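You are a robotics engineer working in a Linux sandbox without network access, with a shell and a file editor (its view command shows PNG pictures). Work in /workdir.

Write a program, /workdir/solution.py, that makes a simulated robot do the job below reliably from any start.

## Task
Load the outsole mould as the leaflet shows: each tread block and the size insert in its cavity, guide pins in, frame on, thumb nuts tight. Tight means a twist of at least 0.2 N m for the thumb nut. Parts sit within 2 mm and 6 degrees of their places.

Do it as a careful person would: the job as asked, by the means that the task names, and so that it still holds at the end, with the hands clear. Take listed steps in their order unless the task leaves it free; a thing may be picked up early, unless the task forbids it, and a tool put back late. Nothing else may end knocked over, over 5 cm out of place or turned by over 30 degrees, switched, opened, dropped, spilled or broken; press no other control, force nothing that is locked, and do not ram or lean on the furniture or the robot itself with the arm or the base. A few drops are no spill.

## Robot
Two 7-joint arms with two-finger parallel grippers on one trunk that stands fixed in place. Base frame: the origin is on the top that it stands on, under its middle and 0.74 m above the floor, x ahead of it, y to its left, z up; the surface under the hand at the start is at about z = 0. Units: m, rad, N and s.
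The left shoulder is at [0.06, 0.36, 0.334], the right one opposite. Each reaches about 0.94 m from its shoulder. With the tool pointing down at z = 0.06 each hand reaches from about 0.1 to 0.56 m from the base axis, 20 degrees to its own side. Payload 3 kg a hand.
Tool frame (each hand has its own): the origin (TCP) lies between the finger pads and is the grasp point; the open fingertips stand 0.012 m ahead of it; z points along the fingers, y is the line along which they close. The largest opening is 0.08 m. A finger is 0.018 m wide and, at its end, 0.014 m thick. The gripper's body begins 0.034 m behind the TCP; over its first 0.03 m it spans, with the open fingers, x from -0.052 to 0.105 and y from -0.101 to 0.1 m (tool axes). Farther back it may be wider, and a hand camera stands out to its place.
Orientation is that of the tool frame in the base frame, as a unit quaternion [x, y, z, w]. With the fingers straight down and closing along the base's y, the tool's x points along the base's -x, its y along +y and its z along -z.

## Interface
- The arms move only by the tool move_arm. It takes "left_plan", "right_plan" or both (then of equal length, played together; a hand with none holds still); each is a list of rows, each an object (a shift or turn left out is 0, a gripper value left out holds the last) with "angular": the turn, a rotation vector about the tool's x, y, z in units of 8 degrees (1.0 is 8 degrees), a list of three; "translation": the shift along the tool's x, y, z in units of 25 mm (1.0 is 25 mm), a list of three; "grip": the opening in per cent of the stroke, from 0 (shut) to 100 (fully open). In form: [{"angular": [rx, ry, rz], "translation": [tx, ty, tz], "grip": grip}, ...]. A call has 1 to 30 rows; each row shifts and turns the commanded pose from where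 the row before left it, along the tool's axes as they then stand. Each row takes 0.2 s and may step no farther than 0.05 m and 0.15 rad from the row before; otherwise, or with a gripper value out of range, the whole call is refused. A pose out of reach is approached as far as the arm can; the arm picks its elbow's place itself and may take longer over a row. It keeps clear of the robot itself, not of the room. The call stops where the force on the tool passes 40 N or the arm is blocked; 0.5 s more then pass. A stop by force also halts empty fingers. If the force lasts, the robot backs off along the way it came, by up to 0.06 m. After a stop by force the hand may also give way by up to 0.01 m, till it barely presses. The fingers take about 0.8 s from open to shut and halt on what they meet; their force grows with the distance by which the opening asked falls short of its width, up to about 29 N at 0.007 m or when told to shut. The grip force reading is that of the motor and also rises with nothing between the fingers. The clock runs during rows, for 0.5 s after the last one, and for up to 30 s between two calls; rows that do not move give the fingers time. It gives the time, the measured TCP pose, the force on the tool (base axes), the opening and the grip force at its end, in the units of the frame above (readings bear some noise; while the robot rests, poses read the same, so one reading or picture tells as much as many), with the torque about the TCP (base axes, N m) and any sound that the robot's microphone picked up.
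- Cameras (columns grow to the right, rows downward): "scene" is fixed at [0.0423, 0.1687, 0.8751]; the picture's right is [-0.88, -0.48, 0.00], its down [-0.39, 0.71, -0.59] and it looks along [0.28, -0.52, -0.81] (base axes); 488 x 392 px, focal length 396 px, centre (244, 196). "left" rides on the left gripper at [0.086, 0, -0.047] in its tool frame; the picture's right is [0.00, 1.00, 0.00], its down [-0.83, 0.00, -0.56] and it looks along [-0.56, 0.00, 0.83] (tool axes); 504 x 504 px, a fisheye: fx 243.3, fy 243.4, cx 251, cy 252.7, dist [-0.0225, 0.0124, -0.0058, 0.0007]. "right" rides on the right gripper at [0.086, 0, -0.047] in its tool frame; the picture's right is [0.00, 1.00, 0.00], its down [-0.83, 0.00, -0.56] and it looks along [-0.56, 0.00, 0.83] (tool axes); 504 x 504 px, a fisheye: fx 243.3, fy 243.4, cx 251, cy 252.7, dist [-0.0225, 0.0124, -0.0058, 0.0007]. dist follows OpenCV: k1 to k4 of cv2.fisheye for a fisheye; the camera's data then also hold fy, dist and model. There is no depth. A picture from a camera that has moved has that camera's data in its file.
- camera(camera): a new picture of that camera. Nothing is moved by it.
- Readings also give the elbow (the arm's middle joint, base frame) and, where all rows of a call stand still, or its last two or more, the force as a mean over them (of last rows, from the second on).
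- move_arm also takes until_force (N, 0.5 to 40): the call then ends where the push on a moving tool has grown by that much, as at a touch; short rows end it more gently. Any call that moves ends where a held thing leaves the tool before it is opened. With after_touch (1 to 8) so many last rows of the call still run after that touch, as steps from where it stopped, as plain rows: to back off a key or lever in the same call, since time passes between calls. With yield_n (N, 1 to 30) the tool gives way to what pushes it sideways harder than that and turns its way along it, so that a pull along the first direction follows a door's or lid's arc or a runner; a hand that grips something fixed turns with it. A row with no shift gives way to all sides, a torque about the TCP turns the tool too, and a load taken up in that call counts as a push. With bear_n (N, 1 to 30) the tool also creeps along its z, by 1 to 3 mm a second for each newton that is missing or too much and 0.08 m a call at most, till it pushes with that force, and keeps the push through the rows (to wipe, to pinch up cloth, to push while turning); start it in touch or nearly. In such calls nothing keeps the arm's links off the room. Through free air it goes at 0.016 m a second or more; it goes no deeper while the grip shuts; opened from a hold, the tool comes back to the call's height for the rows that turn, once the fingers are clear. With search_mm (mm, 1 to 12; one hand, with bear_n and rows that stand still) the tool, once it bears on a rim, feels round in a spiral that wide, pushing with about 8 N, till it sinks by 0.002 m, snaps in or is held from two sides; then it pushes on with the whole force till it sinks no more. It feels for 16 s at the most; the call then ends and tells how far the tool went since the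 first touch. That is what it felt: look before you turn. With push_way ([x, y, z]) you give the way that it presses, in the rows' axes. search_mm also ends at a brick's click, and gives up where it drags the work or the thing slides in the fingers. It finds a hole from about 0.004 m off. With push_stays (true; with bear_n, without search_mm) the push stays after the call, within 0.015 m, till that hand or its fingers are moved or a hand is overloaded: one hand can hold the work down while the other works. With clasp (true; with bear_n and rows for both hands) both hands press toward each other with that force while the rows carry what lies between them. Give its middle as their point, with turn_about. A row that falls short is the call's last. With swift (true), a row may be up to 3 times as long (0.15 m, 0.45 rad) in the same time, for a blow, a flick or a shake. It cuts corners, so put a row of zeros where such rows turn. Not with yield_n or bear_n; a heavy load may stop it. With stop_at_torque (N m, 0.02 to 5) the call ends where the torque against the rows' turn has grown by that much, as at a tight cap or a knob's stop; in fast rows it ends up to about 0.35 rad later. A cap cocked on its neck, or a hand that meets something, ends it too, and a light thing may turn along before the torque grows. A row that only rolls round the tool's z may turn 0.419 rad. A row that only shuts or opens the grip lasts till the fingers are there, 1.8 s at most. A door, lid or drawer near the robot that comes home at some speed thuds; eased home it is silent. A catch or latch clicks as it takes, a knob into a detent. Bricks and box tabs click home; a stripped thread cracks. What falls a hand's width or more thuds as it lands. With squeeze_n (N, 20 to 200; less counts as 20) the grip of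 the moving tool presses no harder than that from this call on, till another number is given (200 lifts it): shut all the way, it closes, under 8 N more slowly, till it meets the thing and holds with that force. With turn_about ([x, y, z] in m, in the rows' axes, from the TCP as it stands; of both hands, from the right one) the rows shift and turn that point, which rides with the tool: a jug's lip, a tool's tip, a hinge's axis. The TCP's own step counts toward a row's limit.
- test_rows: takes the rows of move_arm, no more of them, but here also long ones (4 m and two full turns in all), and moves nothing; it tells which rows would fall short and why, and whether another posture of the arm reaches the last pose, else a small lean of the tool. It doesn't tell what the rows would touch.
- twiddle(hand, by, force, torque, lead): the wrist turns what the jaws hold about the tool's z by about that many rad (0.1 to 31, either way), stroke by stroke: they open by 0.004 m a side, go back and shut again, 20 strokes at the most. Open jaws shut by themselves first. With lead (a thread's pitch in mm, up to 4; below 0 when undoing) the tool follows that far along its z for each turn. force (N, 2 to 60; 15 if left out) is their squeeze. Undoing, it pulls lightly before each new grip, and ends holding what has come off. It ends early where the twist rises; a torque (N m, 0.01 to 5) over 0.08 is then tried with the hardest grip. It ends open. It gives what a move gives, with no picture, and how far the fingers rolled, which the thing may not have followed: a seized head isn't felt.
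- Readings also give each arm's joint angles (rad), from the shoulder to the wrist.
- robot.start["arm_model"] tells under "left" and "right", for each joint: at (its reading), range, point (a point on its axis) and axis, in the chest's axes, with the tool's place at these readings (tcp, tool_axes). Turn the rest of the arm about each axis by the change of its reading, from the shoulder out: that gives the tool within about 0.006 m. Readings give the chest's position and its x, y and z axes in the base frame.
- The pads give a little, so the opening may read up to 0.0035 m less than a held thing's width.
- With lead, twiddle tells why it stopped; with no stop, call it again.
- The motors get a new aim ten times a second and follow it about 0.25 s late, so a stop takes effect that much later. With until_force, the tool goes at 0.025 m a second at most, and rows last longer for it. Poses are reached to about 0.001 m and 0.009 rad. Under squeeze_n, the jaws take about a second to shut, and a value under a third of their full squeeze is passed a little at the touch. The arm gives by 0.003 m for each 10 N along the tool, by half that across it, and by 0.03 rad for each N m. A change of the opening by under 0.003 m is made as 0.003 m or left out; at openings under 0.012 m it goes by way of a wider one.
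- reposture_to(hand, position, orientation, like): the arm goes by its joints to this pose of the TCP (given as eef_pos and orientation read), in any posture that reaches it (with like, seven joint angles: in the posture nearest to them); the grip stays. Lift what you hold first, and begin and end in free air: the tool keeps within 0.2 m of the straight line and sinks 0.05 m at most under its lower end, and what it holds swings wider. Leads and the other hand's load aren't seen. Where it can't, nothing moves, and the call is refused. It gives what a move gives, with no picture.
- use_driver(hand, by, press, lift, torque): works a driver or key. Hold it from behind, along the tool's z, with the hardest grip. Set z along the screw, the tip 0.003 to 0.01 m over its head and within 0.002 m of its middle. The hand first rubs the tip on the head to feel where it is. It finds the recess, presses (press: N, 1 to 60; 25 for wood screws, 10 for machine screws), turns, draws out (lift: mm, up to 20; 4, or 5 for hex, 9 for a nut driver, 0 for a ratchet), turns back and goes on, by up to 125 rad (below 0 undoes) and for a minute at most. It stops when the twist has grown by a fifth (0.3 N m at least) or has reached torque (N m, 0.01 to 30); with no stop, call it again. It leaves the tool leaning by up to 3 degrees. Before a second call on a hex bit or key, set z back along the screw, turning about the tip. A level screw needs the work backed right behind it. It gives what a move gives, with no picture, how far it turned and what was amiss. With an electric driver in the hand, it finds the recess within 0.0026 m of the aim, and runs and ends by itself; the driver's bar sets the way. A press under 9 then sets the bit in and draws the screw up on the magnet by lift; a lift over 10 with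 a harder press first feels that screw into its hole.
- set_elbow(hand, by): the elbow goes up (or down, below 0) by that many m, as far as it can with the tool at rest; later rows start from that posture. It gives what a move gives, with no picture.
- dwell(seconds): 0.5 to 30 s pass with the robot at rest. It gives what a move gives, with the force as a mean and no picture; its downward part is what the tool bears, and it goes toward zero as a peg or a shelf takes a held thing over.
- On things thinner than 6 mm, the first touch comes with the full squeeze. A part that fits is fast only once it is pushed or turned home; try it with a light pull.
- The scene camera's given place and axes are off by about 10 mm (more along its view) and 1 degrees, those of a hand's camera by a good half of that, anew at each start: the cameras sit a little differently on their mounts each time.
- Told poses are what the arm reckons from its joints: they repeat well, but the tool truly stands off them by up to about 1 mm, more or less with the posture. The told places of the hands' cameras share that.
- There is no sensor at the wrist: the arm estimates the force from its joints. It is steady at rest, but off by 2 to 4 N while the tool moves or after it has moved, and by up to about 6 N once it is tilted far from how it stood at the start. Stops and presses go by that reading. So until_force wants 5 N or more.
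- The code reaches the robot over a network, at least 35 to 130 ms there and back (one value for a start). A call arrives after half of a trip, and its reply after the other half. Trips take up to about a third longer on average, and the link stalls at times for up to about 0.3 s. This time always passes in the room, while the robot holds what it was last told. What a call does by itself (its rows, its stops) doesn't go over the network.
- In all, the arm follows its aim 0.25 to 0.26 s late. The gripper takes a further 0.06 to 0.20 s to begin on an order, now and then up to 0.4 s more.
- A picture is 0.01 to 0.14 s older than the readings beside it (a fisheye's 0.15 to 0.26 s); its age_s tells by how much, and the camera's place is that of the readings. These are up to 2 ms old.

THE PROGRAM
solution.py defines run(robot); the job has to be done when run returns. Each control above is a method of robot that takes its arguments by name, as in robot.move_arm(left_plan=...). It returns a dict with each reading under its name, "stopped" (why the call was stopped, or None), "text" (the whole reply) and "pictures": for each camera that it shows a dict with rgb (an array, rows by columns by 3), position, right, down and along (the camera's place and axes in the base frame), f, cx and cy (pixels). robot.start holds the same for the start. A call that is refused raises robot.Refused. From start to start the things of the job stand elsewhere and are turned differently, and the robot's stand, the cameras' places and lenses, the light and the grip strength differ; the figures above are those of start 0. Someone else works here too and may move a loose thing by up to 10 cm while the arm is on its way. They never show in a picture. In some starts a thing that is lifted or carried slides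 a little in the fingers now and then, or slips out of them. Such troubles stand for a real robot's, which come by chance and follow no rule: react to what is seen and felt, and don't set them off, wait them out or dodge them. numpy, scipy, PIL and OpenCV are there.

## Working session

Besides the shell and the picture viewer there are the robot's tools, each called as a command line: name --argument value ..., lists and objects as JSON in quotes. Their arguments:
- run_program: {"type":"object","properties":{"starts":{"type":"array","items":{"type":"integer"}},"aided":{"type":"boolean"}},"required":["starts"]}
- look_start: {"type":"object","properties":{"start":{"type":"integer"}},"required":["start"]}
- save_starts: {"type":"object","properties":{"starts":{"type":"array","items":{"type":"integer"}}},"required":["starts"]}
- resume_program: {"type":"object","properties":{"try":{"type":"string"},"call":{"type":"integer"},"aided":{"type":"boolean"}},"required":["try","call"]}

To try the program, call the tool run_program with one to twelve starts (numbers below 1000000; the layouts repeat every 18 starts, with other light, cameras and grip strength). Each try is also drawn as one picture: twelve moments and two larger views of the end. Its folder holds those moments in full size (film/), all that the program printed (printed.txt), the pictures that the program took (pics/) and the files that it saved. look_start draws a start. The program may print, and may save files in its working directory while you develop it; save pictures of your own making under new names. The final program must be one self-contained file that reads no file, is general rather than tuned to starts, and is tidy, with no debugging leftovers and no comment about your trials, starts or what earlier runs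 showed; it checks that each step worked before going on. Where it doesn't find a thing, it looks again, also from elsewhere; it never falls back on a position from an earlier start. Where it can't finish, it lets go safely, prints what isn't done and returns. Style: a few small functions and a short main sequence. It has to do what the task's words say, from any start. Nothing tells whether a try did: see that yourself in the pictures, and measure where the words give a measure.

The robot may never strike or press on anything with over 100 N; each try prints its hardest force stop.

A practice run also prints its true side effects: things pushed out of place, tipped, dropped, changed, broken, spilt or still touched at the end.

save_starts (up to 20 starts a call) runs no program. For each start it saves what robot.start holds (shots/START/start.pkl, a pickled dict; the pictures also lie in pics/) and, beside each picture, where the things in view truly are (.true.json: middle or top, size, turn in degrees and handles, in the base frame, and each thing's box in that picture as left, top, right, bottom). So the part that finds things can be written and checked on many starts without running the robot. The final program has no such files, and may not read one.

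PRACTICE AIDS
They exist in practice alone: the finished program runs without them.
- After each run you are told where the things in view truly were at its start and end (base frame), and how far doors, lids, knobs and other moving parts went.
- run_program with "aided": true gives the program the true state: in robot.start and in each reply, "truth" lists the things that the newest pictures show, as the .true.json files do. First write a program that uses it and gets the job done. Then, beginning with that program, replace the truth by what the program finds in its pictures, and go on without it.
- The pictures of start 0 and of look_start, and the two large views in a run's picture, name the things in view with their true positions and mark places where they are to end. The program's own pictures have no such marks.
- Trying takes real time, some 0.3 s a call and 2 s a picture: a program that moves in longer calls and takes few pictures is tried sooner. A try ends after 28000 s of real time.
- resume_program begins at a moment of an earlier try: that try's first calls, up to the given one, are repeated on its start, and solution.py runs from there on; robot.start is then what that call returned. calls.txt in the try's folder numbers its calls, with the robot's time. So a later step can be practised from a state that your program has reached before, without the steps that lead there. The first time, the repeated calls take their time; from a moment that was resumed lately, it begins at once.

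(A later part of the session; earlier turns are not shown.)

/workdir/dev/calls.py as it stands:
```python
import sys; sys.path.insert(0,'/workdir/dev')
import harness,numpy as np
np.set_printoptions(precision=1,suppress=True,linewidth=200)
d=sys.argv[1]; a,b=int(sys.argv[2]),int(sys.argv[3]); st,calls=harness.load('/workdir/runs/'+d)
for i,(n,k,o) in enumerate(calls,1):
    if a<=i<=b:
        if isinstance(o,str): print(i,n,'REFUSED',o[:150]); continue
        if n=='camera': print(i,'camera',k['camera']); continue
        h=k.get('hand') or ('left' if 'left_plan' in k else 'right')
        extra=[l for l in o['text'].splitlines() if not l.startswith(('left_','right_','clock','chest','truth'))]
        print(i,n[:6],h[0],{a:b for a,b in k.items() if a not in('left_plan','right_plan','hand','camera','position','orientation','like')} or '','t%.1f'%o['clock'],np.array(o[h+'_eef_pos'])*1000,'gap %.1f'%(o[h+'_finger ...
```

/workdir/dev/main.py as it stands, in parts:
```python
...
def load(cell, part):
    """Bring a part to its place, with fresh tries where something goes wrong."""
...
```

```bash
cd /workdir; grep -n "" runs/038_start121/log.txt | sed -n 1,400p | cut -c1-210 | awk 'NR>=18' | head -150
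```

```text
18:   noticed far breast block 0.89 [-223.  167.   10.] TRUE [-1.7 -0.4  0.1] yaw 0 tilt 0
19:   noticed near front block 0.87 [268.  90.  10.] TRUE [-0.1  0.8  0.1] yaw -1 tilt 0
20:   noticed far front block 0.86 [288. 155.  10.] TRUE [-1.1 -0.2  0. ] yaw -0 tilt 0
21:   noticed near heel block 0.85 [-210.   47.   10.] TRUE [ 0.4 -0.9  0.1] yaw -1 tilt 0
22:   noticed far waist block 0.85 [ -63. -116.   10.] TRUE [-0.4  1.5 -0. ] yaw 0 tilt 0
23:   noticed near ball block 0.84 [247. -23.  10.] TRUE [-0.8  0.6 -0.1] yaw -0 tilt 0
24:   noticed toe block 0.80 [196. 126.  10.] TRUE [-0.2  0.9  0. ] yaw -0 tilt 0
25:   examined far thumb nut 0.76 slant 2 [-218.3   78.3    9.8] 3 TRUE [-1.  -0.5 -0.8] yaw -15 tilt 0 call 41
26:   examined near thumb nut 0.73 slant 1 [261.5 305.    6.9] 3 TRUE none call 51
27:   examined size insert 0.82 slant 2 [-226.    -5.2    6.4] 3 TRUE [-0.5  0.7  1.6] yaw -0 tilt 0 call 58
28:size insert call 58 t 160
29:   direct size insert right tilt 2 0 slant 2 0 width 34 0.3 0.3 0.9 
30:   confirm size insert 0.74 [0.9 0.2 -0.1 | -0.0 -0.0 -0.1] TRUE [-1.3  0.4 -0.2] yaw -0 tilt 0
31:   grip 33.4 of 34.0 [-0.8 -0.0 0.6 | -0.1 -0.1 -0.1]
32:   mould 0.91 [1.0 -0.6 -0.2 | 0.0 -0.1 0.1]
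33:   down 1.1 [-0.1 -0.0 1.1 | 0.1 0.2 -0.3] [-0.7 -0.7  0.8] TRUE [0.2 1.7 0.3] yaw 0 tilt 2
34:   height 0.3 tilt 0 [1.  0.3 2. ] TRUE [0.2 0.7 0.3] yaw 0 tilt 0
35:far heel block call 73 t 196
36:   direct far heel block left tilt 12 12 slant 0 0 width 10 0.5 0.7 0.6 
37:   confirm far heel block 0.85 [0.5 -0.2 -0.1 | 0.0 -0.0 0.3] TRUE [-0.7 -0.1  0.1] yaw 0 tilt 0
38:   grip 9.1 of 10.0 [-0.1 -0.5 -0.4 | -0.0 0.2 0.3]
39:   mould 0.86 [0.0 0.4 0.5 | 0.0 -0.0 0.1]
40:   down 3.5 [0.9 -0.3 3.5 | -0.1 0.0 0.0] [-0.9  0.5  2.6] TRUE [-0.3 -0.1 -0.4] yaw -0 tilt 1
41:   down 9.1 [-2.5 -0.5 9.1 | -0.1 0.3 0.2] [0.  0.2 1.1] TRUE [-0.3  2.9  5.6] yaw -0 tilt 2
42:   down 9.5 [3.0 -0.2 9.5 | -0.0 0.0 0.2] [-0.2  1.   1.2] TRUE [-0.3 -3.1  5.6] yaw -0 tilt 1
43:   down 3.4 [0.4 -1.9 3.4 | -0.0 0.0 0.2] [-1.  -0.7  1.3] TRUE [-2.3 -0.1 -0.4] yaw -0 tilt 1
44:   down 6.0 [1.2 1.0 6.0 | -0.2 0.2 0.3] [-1.9  0.4  1.9] TRUE [ 0.7 -1.1  2.6] yaw -0 tilt 1
45:   down 9.0 [-4.6 -0.1 9.0 | -0.0 0.0 0.2] [-1.1 -0.4  1.6] TRUE [-0.3  4.9  5.6] yaw -0 tilt 1
46:   down 9.6 [6.2 -0.2 9.6 | -0.0 0.0 0.2] [-1.3  0.6  1.4] TRUE [-0.3 -6.1  5.6] yaw -0 tilt 1
47:far heel block: it does not go in
48:   SLIP at [ 10. -42. 107.] call 108
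49:far heel block call 108 t 249
50:   noticed far heel block 0.76 [ -51. -186.   10.] TRUE [0.3 0.6 0. ] yaw -0 tilt 0
51:   relay far heel block right tilt 44 44 slant 0 0 width 11 2.4 1.3 0.5 
52:   confirm far heel block 0.37 [0.6 1.6 0.0 | 0.0 -0.0 13.6] TRUE [-0.7 -1.  -0. ] yaw -14 tilt 0
53:far heel block: it is not where it was seen
54:far heel block call 116 t 282
55:   examined far heel block 0.64 slant 1 [ -50.3 -185.4    8.3] 3 TRUE [-0.1  1.2  1.7] yaw -0 tilt 0 call 126
56:   relay far heel block right tilt 44 44 slant 1 0 width 12 2.4 1.2 0.5 
57:   confirm far heel block 0.33 [0.5 0.2 0.0 | -0.0 -0.0 0.7] TRUE [-0.6  1.  -0.2] yaw -1 tilt 0
58:far heel block: it is not where it was seen
59:far heel block call 129 t 334
60:   noticed far heel block 0.73 [ -51. -185.   10.] TRUE [-1.   0.9  0. ] yaw -2 tilt 0
61:   relay far heel block right tilt 46 46 slant 0 0 width 10 2.4 1.1 0.7 
62:   confirm far heel block 0.41 [-0.4 -0.0 0.0 | -0.0 0.0 -2.2] TRUE [-0.6  1.  -0. ] yaw -0 tilt 0
63:far heel block: the right arm falls short
64:far heel block call 153 t 395
65:   examined far heel block 0.68 slant 1 [ -51.  -185.     9.1] 3 TRUE [-0.5  0.5  0.9] yaw 0 tilt 0 call 164
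66:   relay far heel block left tilt 46 45 slant 1 0 width 11 2.4 1.1 0.8 
67:   confirm toe block 0.58 [0.5 1.9 0.1 | 1.2 -0.1 -179.8] TRUE [-1.2 -3.6 -0.3] yaw -180 tilt 0
68:far heel block: it is not where it was seen
69:far heel block call 170 t 452
70:   noticed far heel block 0.73 [ -51. -186.   10.] TRUE [0.1 1.  0. ] yaw 2 tilt 0
71:   relay far heel block left tilt 45 45 slant 0 0 width 11 2.4 1.1 0.8 
72:   confirm far heel block 0.41 [-1.5 -7.6 0.0 | 0.0 0.0 103.3] TRUE [ 1.2  7.1 -0. ] yaw -101 tilt 0
73:far heel block: it is not where it was seen
74:far heel block call 187 t 503
75:   noticed far heel block 0.74 [ -50. -185.   10.] TRUE [-0.4  1.6  0. ] yaw -1 tilt 0
76:   relay far heel block left tilt 44 44 slant 0 0 width 11 2.4 1.3 0.8 
77:   confirm far heel block 0.44 [2.2 -6.5 -0.0 | -0.0 0.0 98.6] TRUE [-3.5  7.   0. ] yaw -100 tilt 0
78:far heel block: it is not where it was seen
79:far heel block call 204 t 554
80:   spots [[-51, -180]] call 218
81:   examined far heel block 0.59 slant 1 [ -51.5 -184.7   10.3] 3 TRUE [-0.8  0.  -0.3] yaw 1 tilt 0 call 225
82:   relay far heel block left tilt 46 46 slant 1 0 width 11 2.4 1.1 0.9 
83:   confirm far heel block 0.42 [-0.5 0.1 -0.0 | -0.0 -0.0 -0.5] TRUE [-0.4 -0.1 -0.2] yaw 2 tilt 0
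84:far heel block: the left arm falls short
85:far heel block call 230 t 619
86:   noticed far heel block 0.70 [ -50. -185.   10.] TRUE [-0.9  1.1  0. ] yaw -3 tilt 0
87:   relay far heel block left tilt 45 45 slant 0 0 width 12 3.2 1.1 0.8 
88:   confirm far heel block 0.54 [-1.1 0.4 0.0 | 0.0 -0.0 -1.3] TRUE [ 0.2  0.6 -0. ] yaw -2 tilt 0
89:far heel block: the left arm falls short
90:far heel block call 249 t 679
91:   noticed far heel block 0.76 [ -52. -185.   10.] TRUE [-0.4 -0.1 -0. ] yaw 0 tilt 0
92:   relay far heel block right tilt 41 41 slant 0 0 width 13 3.2 1.5 0.4 
93:   confirm far heel block 0.37 [2.7 2.9 -0.0 | 0.0 -0.0 101.0] TRUE [-4.5 -4.   0. ] yaw -101 tilt 0
94:far heel block: it is not where it was seen
95:far heel block call 258 t 722
96:   examined far heel block 0.65 slant 0 [ -50.9 -185.1    8.8] 3 TRUE [-0.4  0.6  1.2] yaw -0 tilt 0 call 268
97:   relay far heel block right tilt 48 48 slant 0 0 width 70 3.9 0.8 0.6 
98:   confirm far heel block 0.42 [0.3 0.6 -0.0 | -0.0 0.0 -0.4] TRUE [-0.7  0.1 -0.1] yaw 0 tilt 0
99:   grip 9.0 of 13.6 [-0.1 -0.4 -0.1 | -0.0 0.2 0.0]
100:far heel block: the right arm falls short
101:far heel block call 281 t 788
102:   examined far heel block 0.67 slant 1 [ -77.  -194.3    8.8] 3 TRUE [-0.2  0.5  1.2] yaw 0 tilt 0 call 292
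103:   relay far heel block right tilt 48 48 slant 1 0 width 13 2.5 1.0 0.4 
104:   confirm far heel block 0.56 [-0.1 -0.5 0.0 | -0.0 0.0 1.3] TRUE [-0.3  1.1 -0.3] yaw -1 tilt 0
105:far heel block: the right arm falls short
106:far heel block call 297 t 830
107:   examined far heel block 0.66 slant 1 [ -76.6 -194.7    8.5] 3 TRUE [0.2 0.9 1.5] yaw -1 tilt 0 call 308
108:   relay far heel block right tilt 47 48 slant 1 0 width 13 2.5 3.1 0.4 
109:   confirm far heel block 0.60 [0.3 0.8 -0.1 | -0.6 0.4 -1.3] TRUE [ 0.2 -0.  -0.2] yaw 1 tilt 0
110:far heel block: the right arm falls short
111:far heel block call 312 t 877
112:   examined far heel block 0.62 slant 2 [ -76.4 -194.7    8.4] 3 TRUE [0.1 1.1 1.6] yaw -1 tilt 0 call 324
113:   relay far heel block left tilt 49 50 slant 2 0 width 10 3.2 1.5 0.7 
114:   confirm far heel block 0.55 [0.4 0.3 -0.0 | -0.0 -0.0 -1.2] TRUE [-0.2  0.6 -0.7] yaw 0 tilt 0
115:far heel block: the left arm falls short
116:far heel block call 331 t 942
117:   examined far heel block 0.70 slant 1 [ -77.2 -194.6    9.6] 3 TRUE [0.1 0.3 0.4] yaw -0 tilt 0 call 343
118:   relay far heel block left tilt 54 55 slant 1 0 width 13 2.8 1.8 0.9 
119:   confirm far heel block 0.65 [0.6 -0.1 -0.1 | -0.0 0.0 -0.1] TRUE [-0.5  0.2 -0.3] yaw 0 tilt 0
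120:far heel block: the left arm falls short
121:far heel block call 347 t 1001
122:   examined far heel block 0.64 slant 1 [ -77.3 -193.9    9.9] 3 TRUE [-0.6  0.2  0.1] yaw -0 tilt 0 call 359
123:   relay far heel block right tilt 46 47 slant 1 0 width 14 3.4 1.2 1.2 
124:   confirm far heel block 0.65 [-1.0 0.6 -0.0 | 0.0 0.0 0.2] TRUE [ 0.5 -0.  -0.4] yaw -0 tilt 0
125:far heel block: the right arm falls short
126:far heel block call 365 t 1065
127:   noticed far heel block 0.79 [ -77. -194.   10.] TRUE [-1.   0.7  0. ] yaw 1 tilt 0
128:   relay far heel block right tilt 48 48 slant 0 0 width 13 2.5 4.3 0.5 
129:   confirm far heel block 0.57 [-0.5 0.7 -0.0 | -0.0 0.0 -0.6] TRUE [-0.2  0.2  0. ] yaw 1 tilt 0
130:far heel block: the right arm falls short
131:far heel block call 391 t 1113
132:   noticed far heel block 0.71 [ -76. -194.   10.] TRUE [-0.4  1.1  0. ] yaw 0 tilt 0
133:   relay far heel block right tilt 48 48 slant 0 0 width 13 2.5 5.7 0.4 
134:   confirm far heel block 0.66 [0.6 0.7 -0.1 | 0.0 0.0 0.2] TRUE [-0.7  0.3  0.1] yaw -0 tilt 0
135:far heel block: the right arm falls short
136:far heel block call 397 t 1121
137:   examined far heel block 0.66 slant 1 [ -77.  -194.4    8.9] 3 TRUE [-0.1  0.5  1.1] yaw -1 tilt 0 call 408
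138:   relay far heel block right tilt 48 48 slant 1 0 width 13 2.5 6.9 0.4 
139:   confirm far heel block 0.63 [0.3 -0.3 -0.1 | -0.0 0.0 -0.4] TRUE [-0.4  0.7 -0.2] yaw -0 tilt 0
140:far heel block: the right arm falls short
141:far heel block call 412 t 1169
142:   examined far heel block 0.66 slant 1 [ -76.6 -194.5    9.1] 3 TRUE [-0.   0.9  0.9] yaw -0 tilt 0 call 423
143:   relay far heel block right tilt 48 48 slant 1 0 width 13 2.5 8.2 0.4 
144:   confirm far heel block 0.60 [0.1 -0.2 -0.1 | -0.0 0.0 -0.2] TRUE [-0.2  1.  -0.2] yaw -0 tilt 0
145:far heel block: the right arm falls short
146:far heel block call 427 t 1212
147:   examined far heel block 0.61 slant 2 [ -76.8 -194.4    9. ] 3 TRUE [-0.1  0.7  1. ] yaw -0 tilt 0 call 439
148:   relay far heel block right tilt 47 48 slant 2 0 width 13 2.5 9.8 0.4 
149:   confirm far heel block 0.61 [0.4 -0.5 -0.1 | -0.0 0.0 -0.1] TRUE [-0.7  1.1 -0.5] yaw -0 tilt 0
150:far heel block: the right arm falls short
151:far heel block call 443 t 1259
152:   noticed far heel block 0.77 [ -77. -194.   10.] TRUE [-0.8  0.8  0. ] yaw -2 tilt 0
153:   relay far heel block right tilt 48 48 slant 0 0 width 13 2.5 11.9 0.5 
154:   confirm far heel block 0.65 [-0.5 -0.1 0.0 | -0.0 0.0 -0.7] TRUE [-0.3  1.1 -0. ] yaw -1 tilt 0
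155:far heel block: the right arm falls short
156:far heel block call 467 t 1307
157:   examined far heel block 0.60 slant 2 [ -77.2 -194.9    8.4] 3 TRUE [0.4 0.3 1.6] yaw 0 tilt 0 call 478
158:   relay far heel block right tilt 47 48 slant 2 0 width 13 2.5 12.1 0.4 
159:   confirm far heel block 0.65 [0.8 -0.8 -0.1 | 0.0 0.0 0.3] TRUE [-0.6  0.8 -0.3] yaw -0 tilt 0
160:far heel block: the right arm falls short
161:far heel block call 482 t 1353
162:   examined far heel block 0.67 slant 1 [ -76.7 -194.6    8.6] 3 TRUE [0.  0.8 1.4] yaw -1 tilt 0 call 493
163:   relay far heel block right tilt 48 48 slant 1 0 width 13 2.5 13.3 0.4 
164:   confirm far heel block 0.65 [0.5 0.0 -0.1 | 0.0 0.0 -0.4] TRUE [-0.4  0.7 -0.2] yaw -0 tilt 0
165:far heel block: the right arm falls short
166:far heel block call 497 t 1399
167:   examined far heel block 0.64 slant 1 [ -76.7 -194.5    8.5] 3 TRUE [-0.   0.8  1.5] yaw -1 tilt 0 call 508
```

```bash
cd /workdir/dev; python3 - <<'E'
import pickle,re
c=pickle.load(open('../runs/038_start121/calls.pkl','rb')) if False else None
E
python3 calls.py 038_start121 148 153 420; python3 calls.py 038_start121 226 230 420; python3 calls.py 038_start121 274 281 420;  python3 calls.py 038_start121 293 297 420; python3 calls.py 038_start121 326 331 420
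```

```text
148 repost l  t388.6 [354.5 566.4 360.3] gap 0.0 F [-0.1  0.3  1.1] T [-0.07, 0.05, -0.02] 
149 repost r  t389.9 [ 437.2 -366.8  331.6] gap 21.0 F [ 0.2 -0.2  0.3] T [0.09, -0.12, 0.02] 
150 repost r  t392.1 [101.4   1.9  86.3] gap 21.0 F [1.6 0.3 0.5] T [0.1, 0.06, 0.03] 
151 camera right
152 move_a r  t394.0 [67.1  1.8 53.2] gap 21.0 F [ 1.  -0.5  0.5] T [0.08, 0.0, 0.0] right joints allow a turn about the tool's z of: [1.571, -5.585]
153 move_a r {'until_force': 11} t395.0 [67.3  2.3 51.2] gap 21.0 F [0.8 0.2 0.5] T [0.02, -0.01, 0.06] right hand out of reach, approached as far as the arm can: row 2 (row 2: the arm would meet the robot's body; short by 0.004 m and 0.0 rad) right joints allow a turn about the tool's z of: [0.0, -1.92]
226 repost l  t613.6 [115.5 -90.7 128.3] gap 21.0 F [-0.4  1.4  1. ] T [-0.21, 0.01, -0.02] 
227 repost l  t616.7 [102.2   1.5  86.3] gap 21.0 F [0.2 1.3 0.9] T [-0.19, 0.07, -0.14] 
228 camera left
229 move_a l  t618.5 [66.9  2.3 52.4] gap 21.0 F [ 0.9  1.9 -0.1] T [-0.18, 0.28, 0.06] left joints allow a turn about the tool's z of: [4.014, -1.745]
230 move_a l {'until_force': 11} t619.3 [66.8  2.4 52.4] gap 21.0 F [0.9 1.9 0. ] T [-0.18, 0.28, 0.07] left hand out of reach, approached as far as the arm can: row 1 (row 1: the arm would meet the robot's body; short by 0.003 m and 0.0 rad) left joints allow a turn about the tool's z of: [4.014, -1.745]
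274 move_a r {'until_force': 11} t780.8 [58.2 31.3 25.9] gap 79.8 F [0.1 0.2 0.4] T [0.1, 0.0, 0.11] right joints allow a turn about the tool's z of: [0.0, -0.524]
275 move_a r  t782.2 [58.2 31.3 26.2] gap 9.0 F [0.6 0.7 0.5] T [0.13, 0.07, 0.11] right joints allow a turn about the tool's z of: [0.0, -0.349]
276 move_a r  t783.0 [58.2 31.2 26.2] gap 9.0 F [0.1 1.  0.8] T [0.13, 0.06, 0.13] right hand out of reach, approached as far as the arm can: row 1 (row 1: the arm would meet the robot's body; short by 0.025 m and 0.0 rad) right joints allow a turn about the tool's z of: [0.0, -0.349]
277 move_a r  t784.0 [58.2 31.2 26.2] gap 9.0 F [0.2 0.6 0.9] T [0.13, 0.06, 0.11] right hand out of reach, approached as far as the arm can: row 1 (row 1: the arm would meet the robot's body; short by 0.025 m and 0.0 rad) right joints allow a turn about the tool's z of: [0.0, -0.349]
278 move_a r  t785.2 [58.2 31.2 26.2] gap 9.0 F [0.2 0.6 0.8] T [0.12, 0.06, 0.12] right hand out of reach, approached as far as the arm can: row 1 (row 1: the arm would meet the robot's body; short by 0.025 m and 0.0 rad) right joints allow a turn about the tool's z of: [0.0, -0.349]
279 move_a r  t786.4 [58.2 31.2 26.2] gap 9.0 F [0.2 0.4 0.7] T [0.13, 0.07, 0.11] right hand out of reach, approached as far as the arm can: row 1 (row 1: the arm would meet the robot's body; short by 0.025 m and 0.0 rad) right joints allow a turn about the tool's z of: [0.0, -0.349]
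280 move_a r {'until_force': 11} t787.5 [58.2 31.2 26.2] gap 9.0 F [0.3 0.6 0.9] T [0.12, 0.08, 0.12] right joints allow a turn about the tool's z of: [0.0, -0.349]
281 move_a r  t788.5 [58.2 31.2 26.2] gap 19.0 F [ 0.3  0.6 -0.1] T [0.09, 0.07, 0.12] right joints allow a turn about the tool's z of: [0.0, -0.349]
293 repost r  t823.8 [ 79.3 -12.9 216.3] gap 19.0 F [ 0.4  1.4 -1.7] T [-0.15, 0.04, -0.05] 
294 repost r  t827.2 [86.9 52.2 84.6] gap 19.0 F [-0.9  1.   0. ] T [-0.11, -0.11, 0.09] 
295 move_a r  t828.5 [86.9 52.1 84.6] gap 23.0 F [-0.8  0.9  0. ] T [-0.1, -0.12, 0.08] right joints allow a turn about the tool's z of: [1.745, -5.061]
296 camera right
297 move_a r  t830.1 [57.  32.1 53.7] gap 23.0 F [ 1.1  0.8 -0.2] T [-0.02, 0.15, -0.03] right hand out of reach, approached as far as the arm can: row 2 (row 2: the arm would meet the robot's body; short by 0.003 m and 0.0 rad) right joints allow a turn about the tool's z of: [1.745, -5.061]
326 repost r  t934.5 [ 355.2 -567.3  360.1] gap 23.0 F [ 0.4  0.6 -0.1] T [0.07, 0.09, -0.08] 
327 repost l  t936.9 [350.   88.5 134.1] gap 21.0 F [0.1 0.9 1.5] T [0.02, 0.03, -0.09] 
328 repost l  t939.2 [93.3 43.2 85.1] gap 21.0 F [0.7 2.1 0.7] T [-0.2, 0.02, 0.15] 
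329 camera left
330 move_a l  t941.1 [59.3 30.9 53.1] gap 21.0 F [0.5 2.4 1.7] T [0.1, -0.01, 0.05] left joints allow a turn about the tool's z of: [5.76, -1.745]
331 move_a l {'until_force': 11} t942.1 [59.5 30.8 52.2] gap 21.0 F [0.8 2.1 1.1] T [0.15, 0.05, 0.09] left hand out of reach, approached as far as the arm can: row 2 (row 2: the arm would meet the robot's body; short by 0.004 m and 0.0 rad) left joints allow a turn about the tool's z of: [5.76, -1.745]
```

```bash
cd /workdir; cat src/d_arms.py
```

```text
# ---------------------------------------------------------------- arms

def beads(a, b, radius, count):
    return [np.append(p, radius) for p in np.linspace(a, b, count)]


HAND_BALLS = np.array(
    beads([-0.01, -0.091, -0.045], [-0.01, 0.091, -0.045], 0.011, 13)
    + beads([0.01, -0.091, -0.045], [0.01, 0.091, -0.045], 0.011, 13)
    + beads([0, -0.08, -0.065], [0, 0.08, -0.065], 0.023, 7) + beads([0, -0.08, -0.092], [0, 0.08, -0.092], 0.023, 7)
    + [[-0.041, y, z, 0.013] for y in (-0.009, 0.009) for z in (-0.055, -0.078)]
    + [[0.092, 0, -0.06, 0.024], [0.055, 0, -0.085, 0.012], [0, 0, -0.125, 0.045], [0, 0, -0.16, 0.046]])


def finger_balls(gap):
    tips = [[x, s * (gap / 2 + y), z, 0.004] for s in (-1, 1) for x in (-0.005, 0.005) for y in (0.004, 0.01)
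            for z in (0.008, 0)]
    return np.array(tips + [[0, s * (gap / 2 + 0.014), -0.02, 0.012] for s in (-1, 1)])


def hand_balls(T, gap):
    balls = np.vstack([finger_balls(gap), HAND_BALLS])
    return np.column_stack([apply(T, balls[:, :3]), balls[:, 3]])


def hand_screen(gap):
    """The hand's body and fingers as they block its camera's sight."""
    fingers = [layers(oblong(21, width, (0, s * (gap / MM / 2 + width / 2 - 0.5))), low, high) for s in (-1, 1)
               for width, low, high in ((17, -12, 13), (30, -40, -6))]
    return Solid(fingers + [layers(oblong(50, 210), -120, -31)], spacing=1000)


def solve_turn(axis, v, a, value, branch):
    """The turn of v about an axis that makes its product with a equal a value, and whether there is one."""
    along = dot(v, axis) * dot(a, axis)
    cos, sin = dot(a, v) - along, dot(a, np.cross(axis, v))
    ratio = (value - along) / np.hypot(cos, sin)
    return np.arctan2(sin, cos) + branch * np.arccos(ratio.clip(-1, 1)), abs(ratio) <= 1


def angle_about(axis, v, w):
    return np.arctan2(dot(axis, np.cross(v, w)), dot(v, w) - dot(v, axis) * dot(w, axis))


class Chain:
    """An arm's kinematics and its bulk as balls."""

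    def __init__(self, model, chest):
        self.at = np.array(model["at"])
        self.low, self.high = np.array(model["range"]).T
        self.least = np.maximum(self.low, [-9, -9, -2.0, 0.57, -1.65, 0.02, -9])
        self.most = np.minimum(self.high, [9, 9, 2.0, 9, 1.65, 9, 9])
        self.point = apply(chest, np.array(model["point"]))
        self.axis = unit(np.array(model["axis"]) @ chest[:3, :3].T)
        self.tool = chest @ pose(Rotation.from_matrix(np.transpose(model["tool_axes"])).as_matrix(), model["tcp"])
        self.foot = self.point[0] * [1, 1, 0]
        self.side = np.sign(self.foot[1])
        links = self.link_balls()
        self.balls = np.vstack(links)
        self.link = np.concatenate([[i] * len(balls) for i, balls in enumerate(links)])

    def link_balls(self):
        foot, (shoulder, bend, elbow, wrist) = self.foot, self.point[[1, 2, 3, 5]]
        a2, a4, a6 = -self.side * self.axis[[1, 3, 5]]
        upper, fore = unit(bend - shoulder), self.axis[4] * np.sign(self.axis[4] @ (wrist - elbow))
        neck, top = apply(self.tool, np.array([[0, 0, -0.207], [0, 0, -0.247]]))
        return [[[*foot + 0.03 * Z, 0.078], [*foot + 0.09 * Z, 0.066], [*foot + 0.03 * Z - 0.08 * X, 0.085]],
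                beads(foot + 0.15 * Z, foot + 0.21 * Z, 0.058, 2)
                + beads(shoulder - 0.04 * a2 - 0.06 * Z, shoulder - 0.072 * a2, 0.058, 2),
                beads(shoulder + 0.072 * a2, shoulder + 0.04 * a2 + 0.06 * upper, 0.058, 2)
                + beads(shoulder, shoulder + 0.19 * upper, 0.058, 4),
                beads(shoulder + 0.25 * upper, elbow + 0.055 * a4, 0.058, 2),
                beads(elbow - 0.055 * a4, wrist - 0.31 * fore, 0.058, 2),
                beads(wrist - 0.26 * fore, wrist - 0.21 * fore, 0.056, 2) + [[*wrist + 0.07 * a6, 0.055]]
                + beads(wrist - 0.15 * fore + 0.05 * a6, wrist - 0.06 * fore + 0.08 * a6, 0.04, 3),
                beads(wrist, neck, 0.05, 3) + [[*top, 0.045]],
                np.column_stack([apply(self.tool, HAND_BALLS[:, :3]), HAND_BALLS[:, 3]])]

    def joint(self, i, by):
        R = spin(self.axis[i], by)
        return pose(R, self.point[i] - R @ self.point[i])

    def frames(self, q):
        q = np.atleast_2d(q)
        T = [np.tile(np.eye(4), (len(q), 1, 1))]
        for i in range(7):
            T.append(T[-1] @ self.joint(i, q[:, i] - self.at[i]))
        return np.stack(T, 1)

    def forward(self, q):
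        return self.frames(q)[:, 7] @ self.tool

    def centres(self, q):
        T = self.frames(q)[:, self.link]
        return rotated(T[..., :3, :3], self.balls[:, :3]) + T[..., :3, 3]

    def postures(self, T, count=110):
        """Joint angles that put the tool at T, with the elbow and the wrist bent the usual way."""
        last, shoulder_branch = np.tile(np.linspace(self.low[6], self.high[6], count), 2), np.repeat([-1, 1], count)
        a, (shoulder, elbow, wrist) = self.axis, self.point[[1, 3, 5]]
        d = np.zeros((7, len(last)))
        d[6] = last - self.at[6]
        G = T @ inv(self.tool) @ self.joint(6, -d[6])
        R, upper, fore = G[:, :3, :3], shoulder - elbow, wrist - elbow
        v = rotated(R.transpose(0, 2, 1), shoulder - R @ wrist - G[:, :3, 3])
        d[3], spans = solve_turn(a[3], fore, upper, (upper @ upper + fore @ fore - dot(v, v)) / 2, -1)
        w = spin(a[3], -d[3]) @ upper - fore
        d[5], bends = solve_turn(a[5], v, a[4], w @ a[4], -self.side)
        d[4] = angle_about(a[4], rotated(spin(a[5], d[5]), v), w)
        R = R @ (spin(a[3], d[3]) @ spin(a[4], d[4]) @ spin(a[5], d[5])).transpose(0, 2, 1)
        d[1], _ = solve_turn(a[1], a[2], a[0], R @ a[2] @ a[0], shoulder_branch)
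        d[0] = angle_about(a[0], spin(a[1], d[1]) @ a[2], R @ a[2])
        d[2] = angle_about(a[2], a[1], (spin(a[0], d[0]) @ spin(a[1], d[1])).transpose(0, 2, 1) @ R @ a[1])
        q = self.low + (d.T + self.at - self.low) % (2 * np.pi)
        return q[spans & bends & (self.spare(q) > 0.03)]

    def spare(self, q):
        return np.minimum(q - self.least, self.most - q).min(-1)

    def strain(self, q):
        """How awkward postures are."""
        return 0.15 * (q[:, 2] ** 2 + q[:, 4] ** 2) + 0.03 / self.spare(q) + 0.1 / (q[:, 3] - 0.5)


def ball_gap(centres, radii, others, other_radii):
    squares = dot(centres, centres)[:, :, None] + dot(others, others)[:, None] - 2 * centres @ others.transpose(0, 2, 1)
    return (np.sqrt(abs(squares)) - radii[:, None] - other_radii).min((1, 2))


def box_gap(centres, radii, boxes):
    """The least distance of each set of balls from the boxes (pose, half sizes)."""
    back, half = inv(np.array([T for T, _ in boxes])), np.array([h for _, h in boxes])
    x, y, z = (abs(centres @ back[:, i, :3].T + back[:, i, 3]) - half[:, i] for i in range(3))
    outside = np.sqrt(np.maximum(x, 0) ** 2 + np.maximum(y, 0) ** 2 + np.maximum(z, 0) ** 2)
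    return (np.where(outside > 0, outside, np.maximum(np.maximum(x, y), z)) - radii[:, None]).min((1, 2))


def rows_between(start, end, step, least=1):
    """Rows that take the tool straight from one pose to another."""
    six = as_six(inv(start) @ end)
    roll = abs(six[:5]).max() < 1e-9
    six[:5] *= not roll
    count = int(np.ceil(max(np.linalg.norm(six[:3]) / step, np.linalg.norm(six[3:]) / (0.3 if roll else 0.14), least)))
    return [{"angular": (six[3:] / count / np.radians(8)).tolist(),
             "translation": (six[:3] / count @ nudge(six * i / count)[:3, :3] / 0.025).tolist()} for i in range(count)]


class Load(NamedTuple):
    """What a hand holds: the part, the way it was meant to be held and its pose in the tool's frame."""
    part: Part
    hold: tuple
    pose: np.ndarray


class Arm:
    """One arm with its gripper and camera.

    `aim` is the commanded pose, `hover` the pose from which it went down, `shunned` poses at which it failed."""

    def __init__(self, cell, name):
        start = cell.robot.start
        self.cell, self.name = cell, name
        self.chain = Chain(start["arm_model"][name], pose(np.transpose(start["chest axes"]), start["chest position"]))
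        self.aim = self.tool
        self.mount = np.eye(4)
        view = View(start["pictures"][name])
        self.lens, self.dazzled = inv(self.chain.tool) @ view.told, view.dazzled
        self.load, self.hover, self.shunned, self.known = None, None, [], {}
        q = self.chain.postures(pose(p=self.chain.foot) @ turn(Z, self.chain.side * 35) @ shift(0.36, 0, 0.36) @ DOWN)
        self.rest = q[self.chain.strain(q).argmin()]

    def reading(self, key):
        return np.array(self.cell.readings[f"{self.name}_{key}"])

    @property
    def tool(self):
        return pose(Rotation.from_quat(self.reading("orientation")).as_matrix(), self.reading("eef_pos"))

    @property
    def joints(self):
        return self.reading("joint angles")

    @property
    def gap(self):
        return float(self.reading("finger_gap"))

    @property
    def other(self):
        return next(arm for arm in self.cell.arms if arm is not self)

    def shun(self, T):
        self.shunned.append(T)
        self.known.clear()

    def look(self):
        picture = self.cell.robot.camera(camera=self.name)["pictures"][self.name]
        view = View(picture, self.mount)
        view.tool = view.told @ inv(self.lens)
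        view.screens = hand_screen(self.gap).placed(view.tool)
        return view

    def look_from(self, q):
        """Take a picture from a posture; the view tells how to take it again."""
        self.cell.use(self)
        self.travel(q)
        view = self.look()
        view.n = REC.n  #DBG
        view.again = functools.partial(self.look_from, q)
        return view

    def move(self, *targets, step=0.04, rest=0, gap=None, **stops):
        """Go straight through the poses; tells whether one of the stops asked for ended the move."""
        rows = [row for a, b in zip((self.aim, *targets), targets) for row in rows_between(a, b, step)] + [{}] * rest
        if gap is not None:
            rows[0]["grip"] = 100 * min(gap / STROKE, 1)
        self.aim = targets[-1]
        plans = ({f"{self.name}_plan": rows[i:i + 30]} for i in range(0, len(rows), 30))
        return any(self.cell.call("move_arm", **plan, **stops) for plan in plans)

    def feel(self, T, beyond=0.0, step=0.002):
        """Go down gently to a pose, or that much beyond it; gives how far above the pose the tool halts."""
        if self.move(shift(z=-beyond) @ T, step=step, until_force=TOUCH):
            self.aim = shift(z=self.tool[2, 3] - T[2, 3]) @ T
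        return self.tool[2, 3] - T[2, 3]

    def grip(self, gap):
        """Open or shut the fingers, anew if a jolt halts them; gives their gap."""
        self.load, plan = None, {f"{self.name}_plan": [{"grip": 100 * min(gap / STROKE, 1)}]}
        try:
            self.cell.call("move_arm", **plan)
        except Trouble:
            self.cell.call("move_arm", **plan)
        return self.gap

    def withdraw(self):
        """Leave the things on the table by the way that the tool came; an empty hand tries that only once."""
        hover, self.hover = self.hover, self.hover if self.load else None
        if hover is not None and np.linalg.norm(hover[:3, 3] - self.aim[:3, 3]) > 0.005:
            self.move(shift(z=min(LIFT, hover[2, 3] - self.aim[2, 3])) @ self.aim, pose(self.aim[:3, :3], hover[:3, 3]))
        self.hover = None

    def body_gap(self, q, beside):
        """How far postures keep from the robot's own body and from the other arm in the posture `beside`."""
        chain, twin = self.chain, self.other.chain
        centres, radii = chain.centres(q), chain.balls[:, 3]
        near, far, big = chain.link <= 2, chain.link >= 5, radii > 0.02
        own = ball_gap(centres[:, far], radii[far], centres[:, near], radii[near])
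        both = ball_gap(centres[:, big], radii[big], twin.centres(beside)[:, big], radii[big])
        mast = box_gap(centres[:, ~near], radii[~near] + 0.015 * (chain.link[~near] < 7), MAST)
        return np.minimum(np.minimum(own, both - 0.005) - BODY_MARGIN, mast - MAST_MARGIN)

    def room_gap(self, q, boxes):
        outer = self.chain.link >= 3
        return box_gap(self.chain.centres(q)[:, outer], self.chain.balls[outer, 3], boxes)

    def choices(self, T, beside):
        """The postures that put the tool at T clear of everything, and their costs."""
        key = T.round(6).tobytes() + beside.tobytes()
            q = self.chain.postures(T)
            q, gap = q[::1 + len(q) // 16], np.zeros(0)
            if len(q):
                gap = np.minimum(self.body_gap(q, beside), self.room_gap(q, self.cell.boxes()) - 0.003)
            failures = sum(np.all(np.less(apart(T, failed), (0.012, 12))) for failed in self.shunned)
            self.known[key] = q[gap > 0], self.chain.strain(q[gap > 0]) + 0.004 / (gap[gap > 0] + 0.002) + 5 * failures

    def postures_for(self, poses, beside=None):
        """The cost of the best way to reach the poses in turn and its joint angles at each of them."""
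        paths, cost = [], 0
        for T, other in zip(poses, itertools.repeat(self.other.rest) if beside is None else beside):
            q, here = self.choices(T, other)
            if not len(q):
                return np.inf, None
            if paths:
                jump = abs(paths[-1][:, None] - q).max(-1)
                nearest = jump.argmin(1)
                here, q = np.where(jump.min(1) < 0.6, here[nearest] + jump.min(1), np.inf), q[nearest]
            paths.append(q)
            cost = cost + here
            if not np.isfinite(cost).any():
                return np.inf, None
        best = np.argmin(cost + 0.03 * abs(paths[0] - self.joints).sum(1))
        return cost[best] / len(poses), np.array(paths)[:, best]

    def posture_for(self, poses):
        cost, path = self.postures_for(poses)
        return cost, None if path is None else path[0]

    def leeway(self, q, boxes):
        """For each posture the gaps to the robot, from the arm to the room, and from fingers and load to the room."""
        small, T = finger_balls(self.gap), self.chain.forward(q)
        if self.load:
            small = np.vstack([small, as_balls(apply(self.load.pose, self.load.part.solid.corners[::3]))])
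        centres = rotated(T[:, None, :3, :3], small[:, :3]) + T[:, None, :3, 3]
        return np.column_stack([self.body_gap(q, self.other.joints), self.room_gap(q, boxes),
                                box_gap(centres, small[:, 3], boxes)])

    def passable(self, a, b, boxes):
        q = np.linspace(a, b, int(abs(b - a).max() / 0.04) + 3)
        tcp = self.chain.forward(q)[:, :3, 3]
        stray = np.linalg.norm(tcp - np.linspace(tcp[0], tcp[-1], len(q)), axis=1).max()
        if stray > 0.17 or tcp[:, 2].min() < min(tcp[0, 2], tcp[-1, 2]) - 0.035:
            return False
        gaps = self.leeway(q, boxes)
        share = np.linspace(0, 1, len(q))[:, None]
        run = 0.04 * abs(b - a).max()
        widening = np.minimum(gaps[0] + run * share, gaps[-1] + run * (1 - share)) - 0.003
        return bool((gaps >= np.minimum(widening, [0.0, 0.025, 0.012])).all())

    def waypoints(self, start, goal, boxes, attempt):
        """Free postures above and round the way between two postures; later attempts stray farther."""
        rng, nodes = self.cell.rng, [self.rest]
        for share, rise, out in itertools.product((0, 0.3, 0.5, 0.7, 1), (0.07, 0.14, 0.24), (0, 0.1)):
            between = start + share * (goal - start)
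            T = self.chain.forward(between)[0]
            q = self.chain.postures(shift(*rise * Z + out * unit(T[:3, 3] * [1, 1, 0] - self.chain.foot)) @ T)
            nodes += list(q[np.argsort(abs(q - between).sum(1))[:1]])
        nodes = np.array(nodes)
        scattered = nodes[rng.integers(len(nodes), size=120)] + rng.normal(0, 0.3 + 0.07 * attempt, (120, 7))
        nodes = np.vstack([nodes, scattered]) if attempt < 2 else scattered
        return nodes[(self.chain.spare(nodes) > 0.06) & (self.leeway(nodes, boxes) > [0.01, 0.035, 0.025]).all(1)]

    def route(self, goal, attempt):
        """Postures to pass through on the way to a goal posture, or None."""
        start, boxes = self.joints, self.cell.boxes() + [CLUTTER]
        if not attempt and self.passable(start, goal, boxes):
            return [goal]
        nodes = np.vstack([start, goal, self.waypoints(start, goal, boxes, attempt)])
        length = np.linalg.norm((nodes[:, None] - nodes) * [1, 1, 0.8, 0.8, 0.5, 0.5, 0.3], axis=-1) + 0.6
        length[0, 1] = np.inf
        checked = set()
        while len(checked) < 400:
            before = dijkstra(length, indices=0, return_predecessors=True)[1]
            if before[1] < 0:
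                break
            way = [1]
            while way[0]:
                way.insert(0, before[way[0]])
            for i, j in zip(way, way[1:]):
                if (i, j) not in checked and not self.passable(nodes[i], nodes[j], boxes):
                    length[i, j] = np.inf
                checked.add((i, j))
            if np.isfinite(length[way[:-1], way[1:]]).all():
                return list(nodes[way[1:]])
        return None

    def travel(self, goal):
        """Go by the joints to a posture, clear of everything known."""
        self.withdraw()
        for attempt in range(8):
            way = [] if abs(self.joints - goal).max() < 0.02 else self.route(goal, attempt)
            if way is not None and all(self.swing(q) for q in way):
                return
        self.shun(self.chain.forward(goal)[0])
        raise Trouble(f"the {self.name} arm finds no way")

    def approach(self, goal):
        """Travel to a posture from which the tool is to go down."""
        self.travel(goal)
        self.hover = self.aim

    def swing(self, q):
        T = self.chain.forward(q)[0]
        try:
            self.cell.call("reposture_to", hand=self.name, position=T[:3, 3].tolist(), like=q.tolist(),
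                           orientation=Rotation.from_matrix(T[:3, :3]).as_quat().tolist())
        except self.cell.robot.Refused:
            return False
        arrived = apart(self.tool, T)[0] < 0.004
        self.aim = T if arrived else self.tool
        return arrived
```

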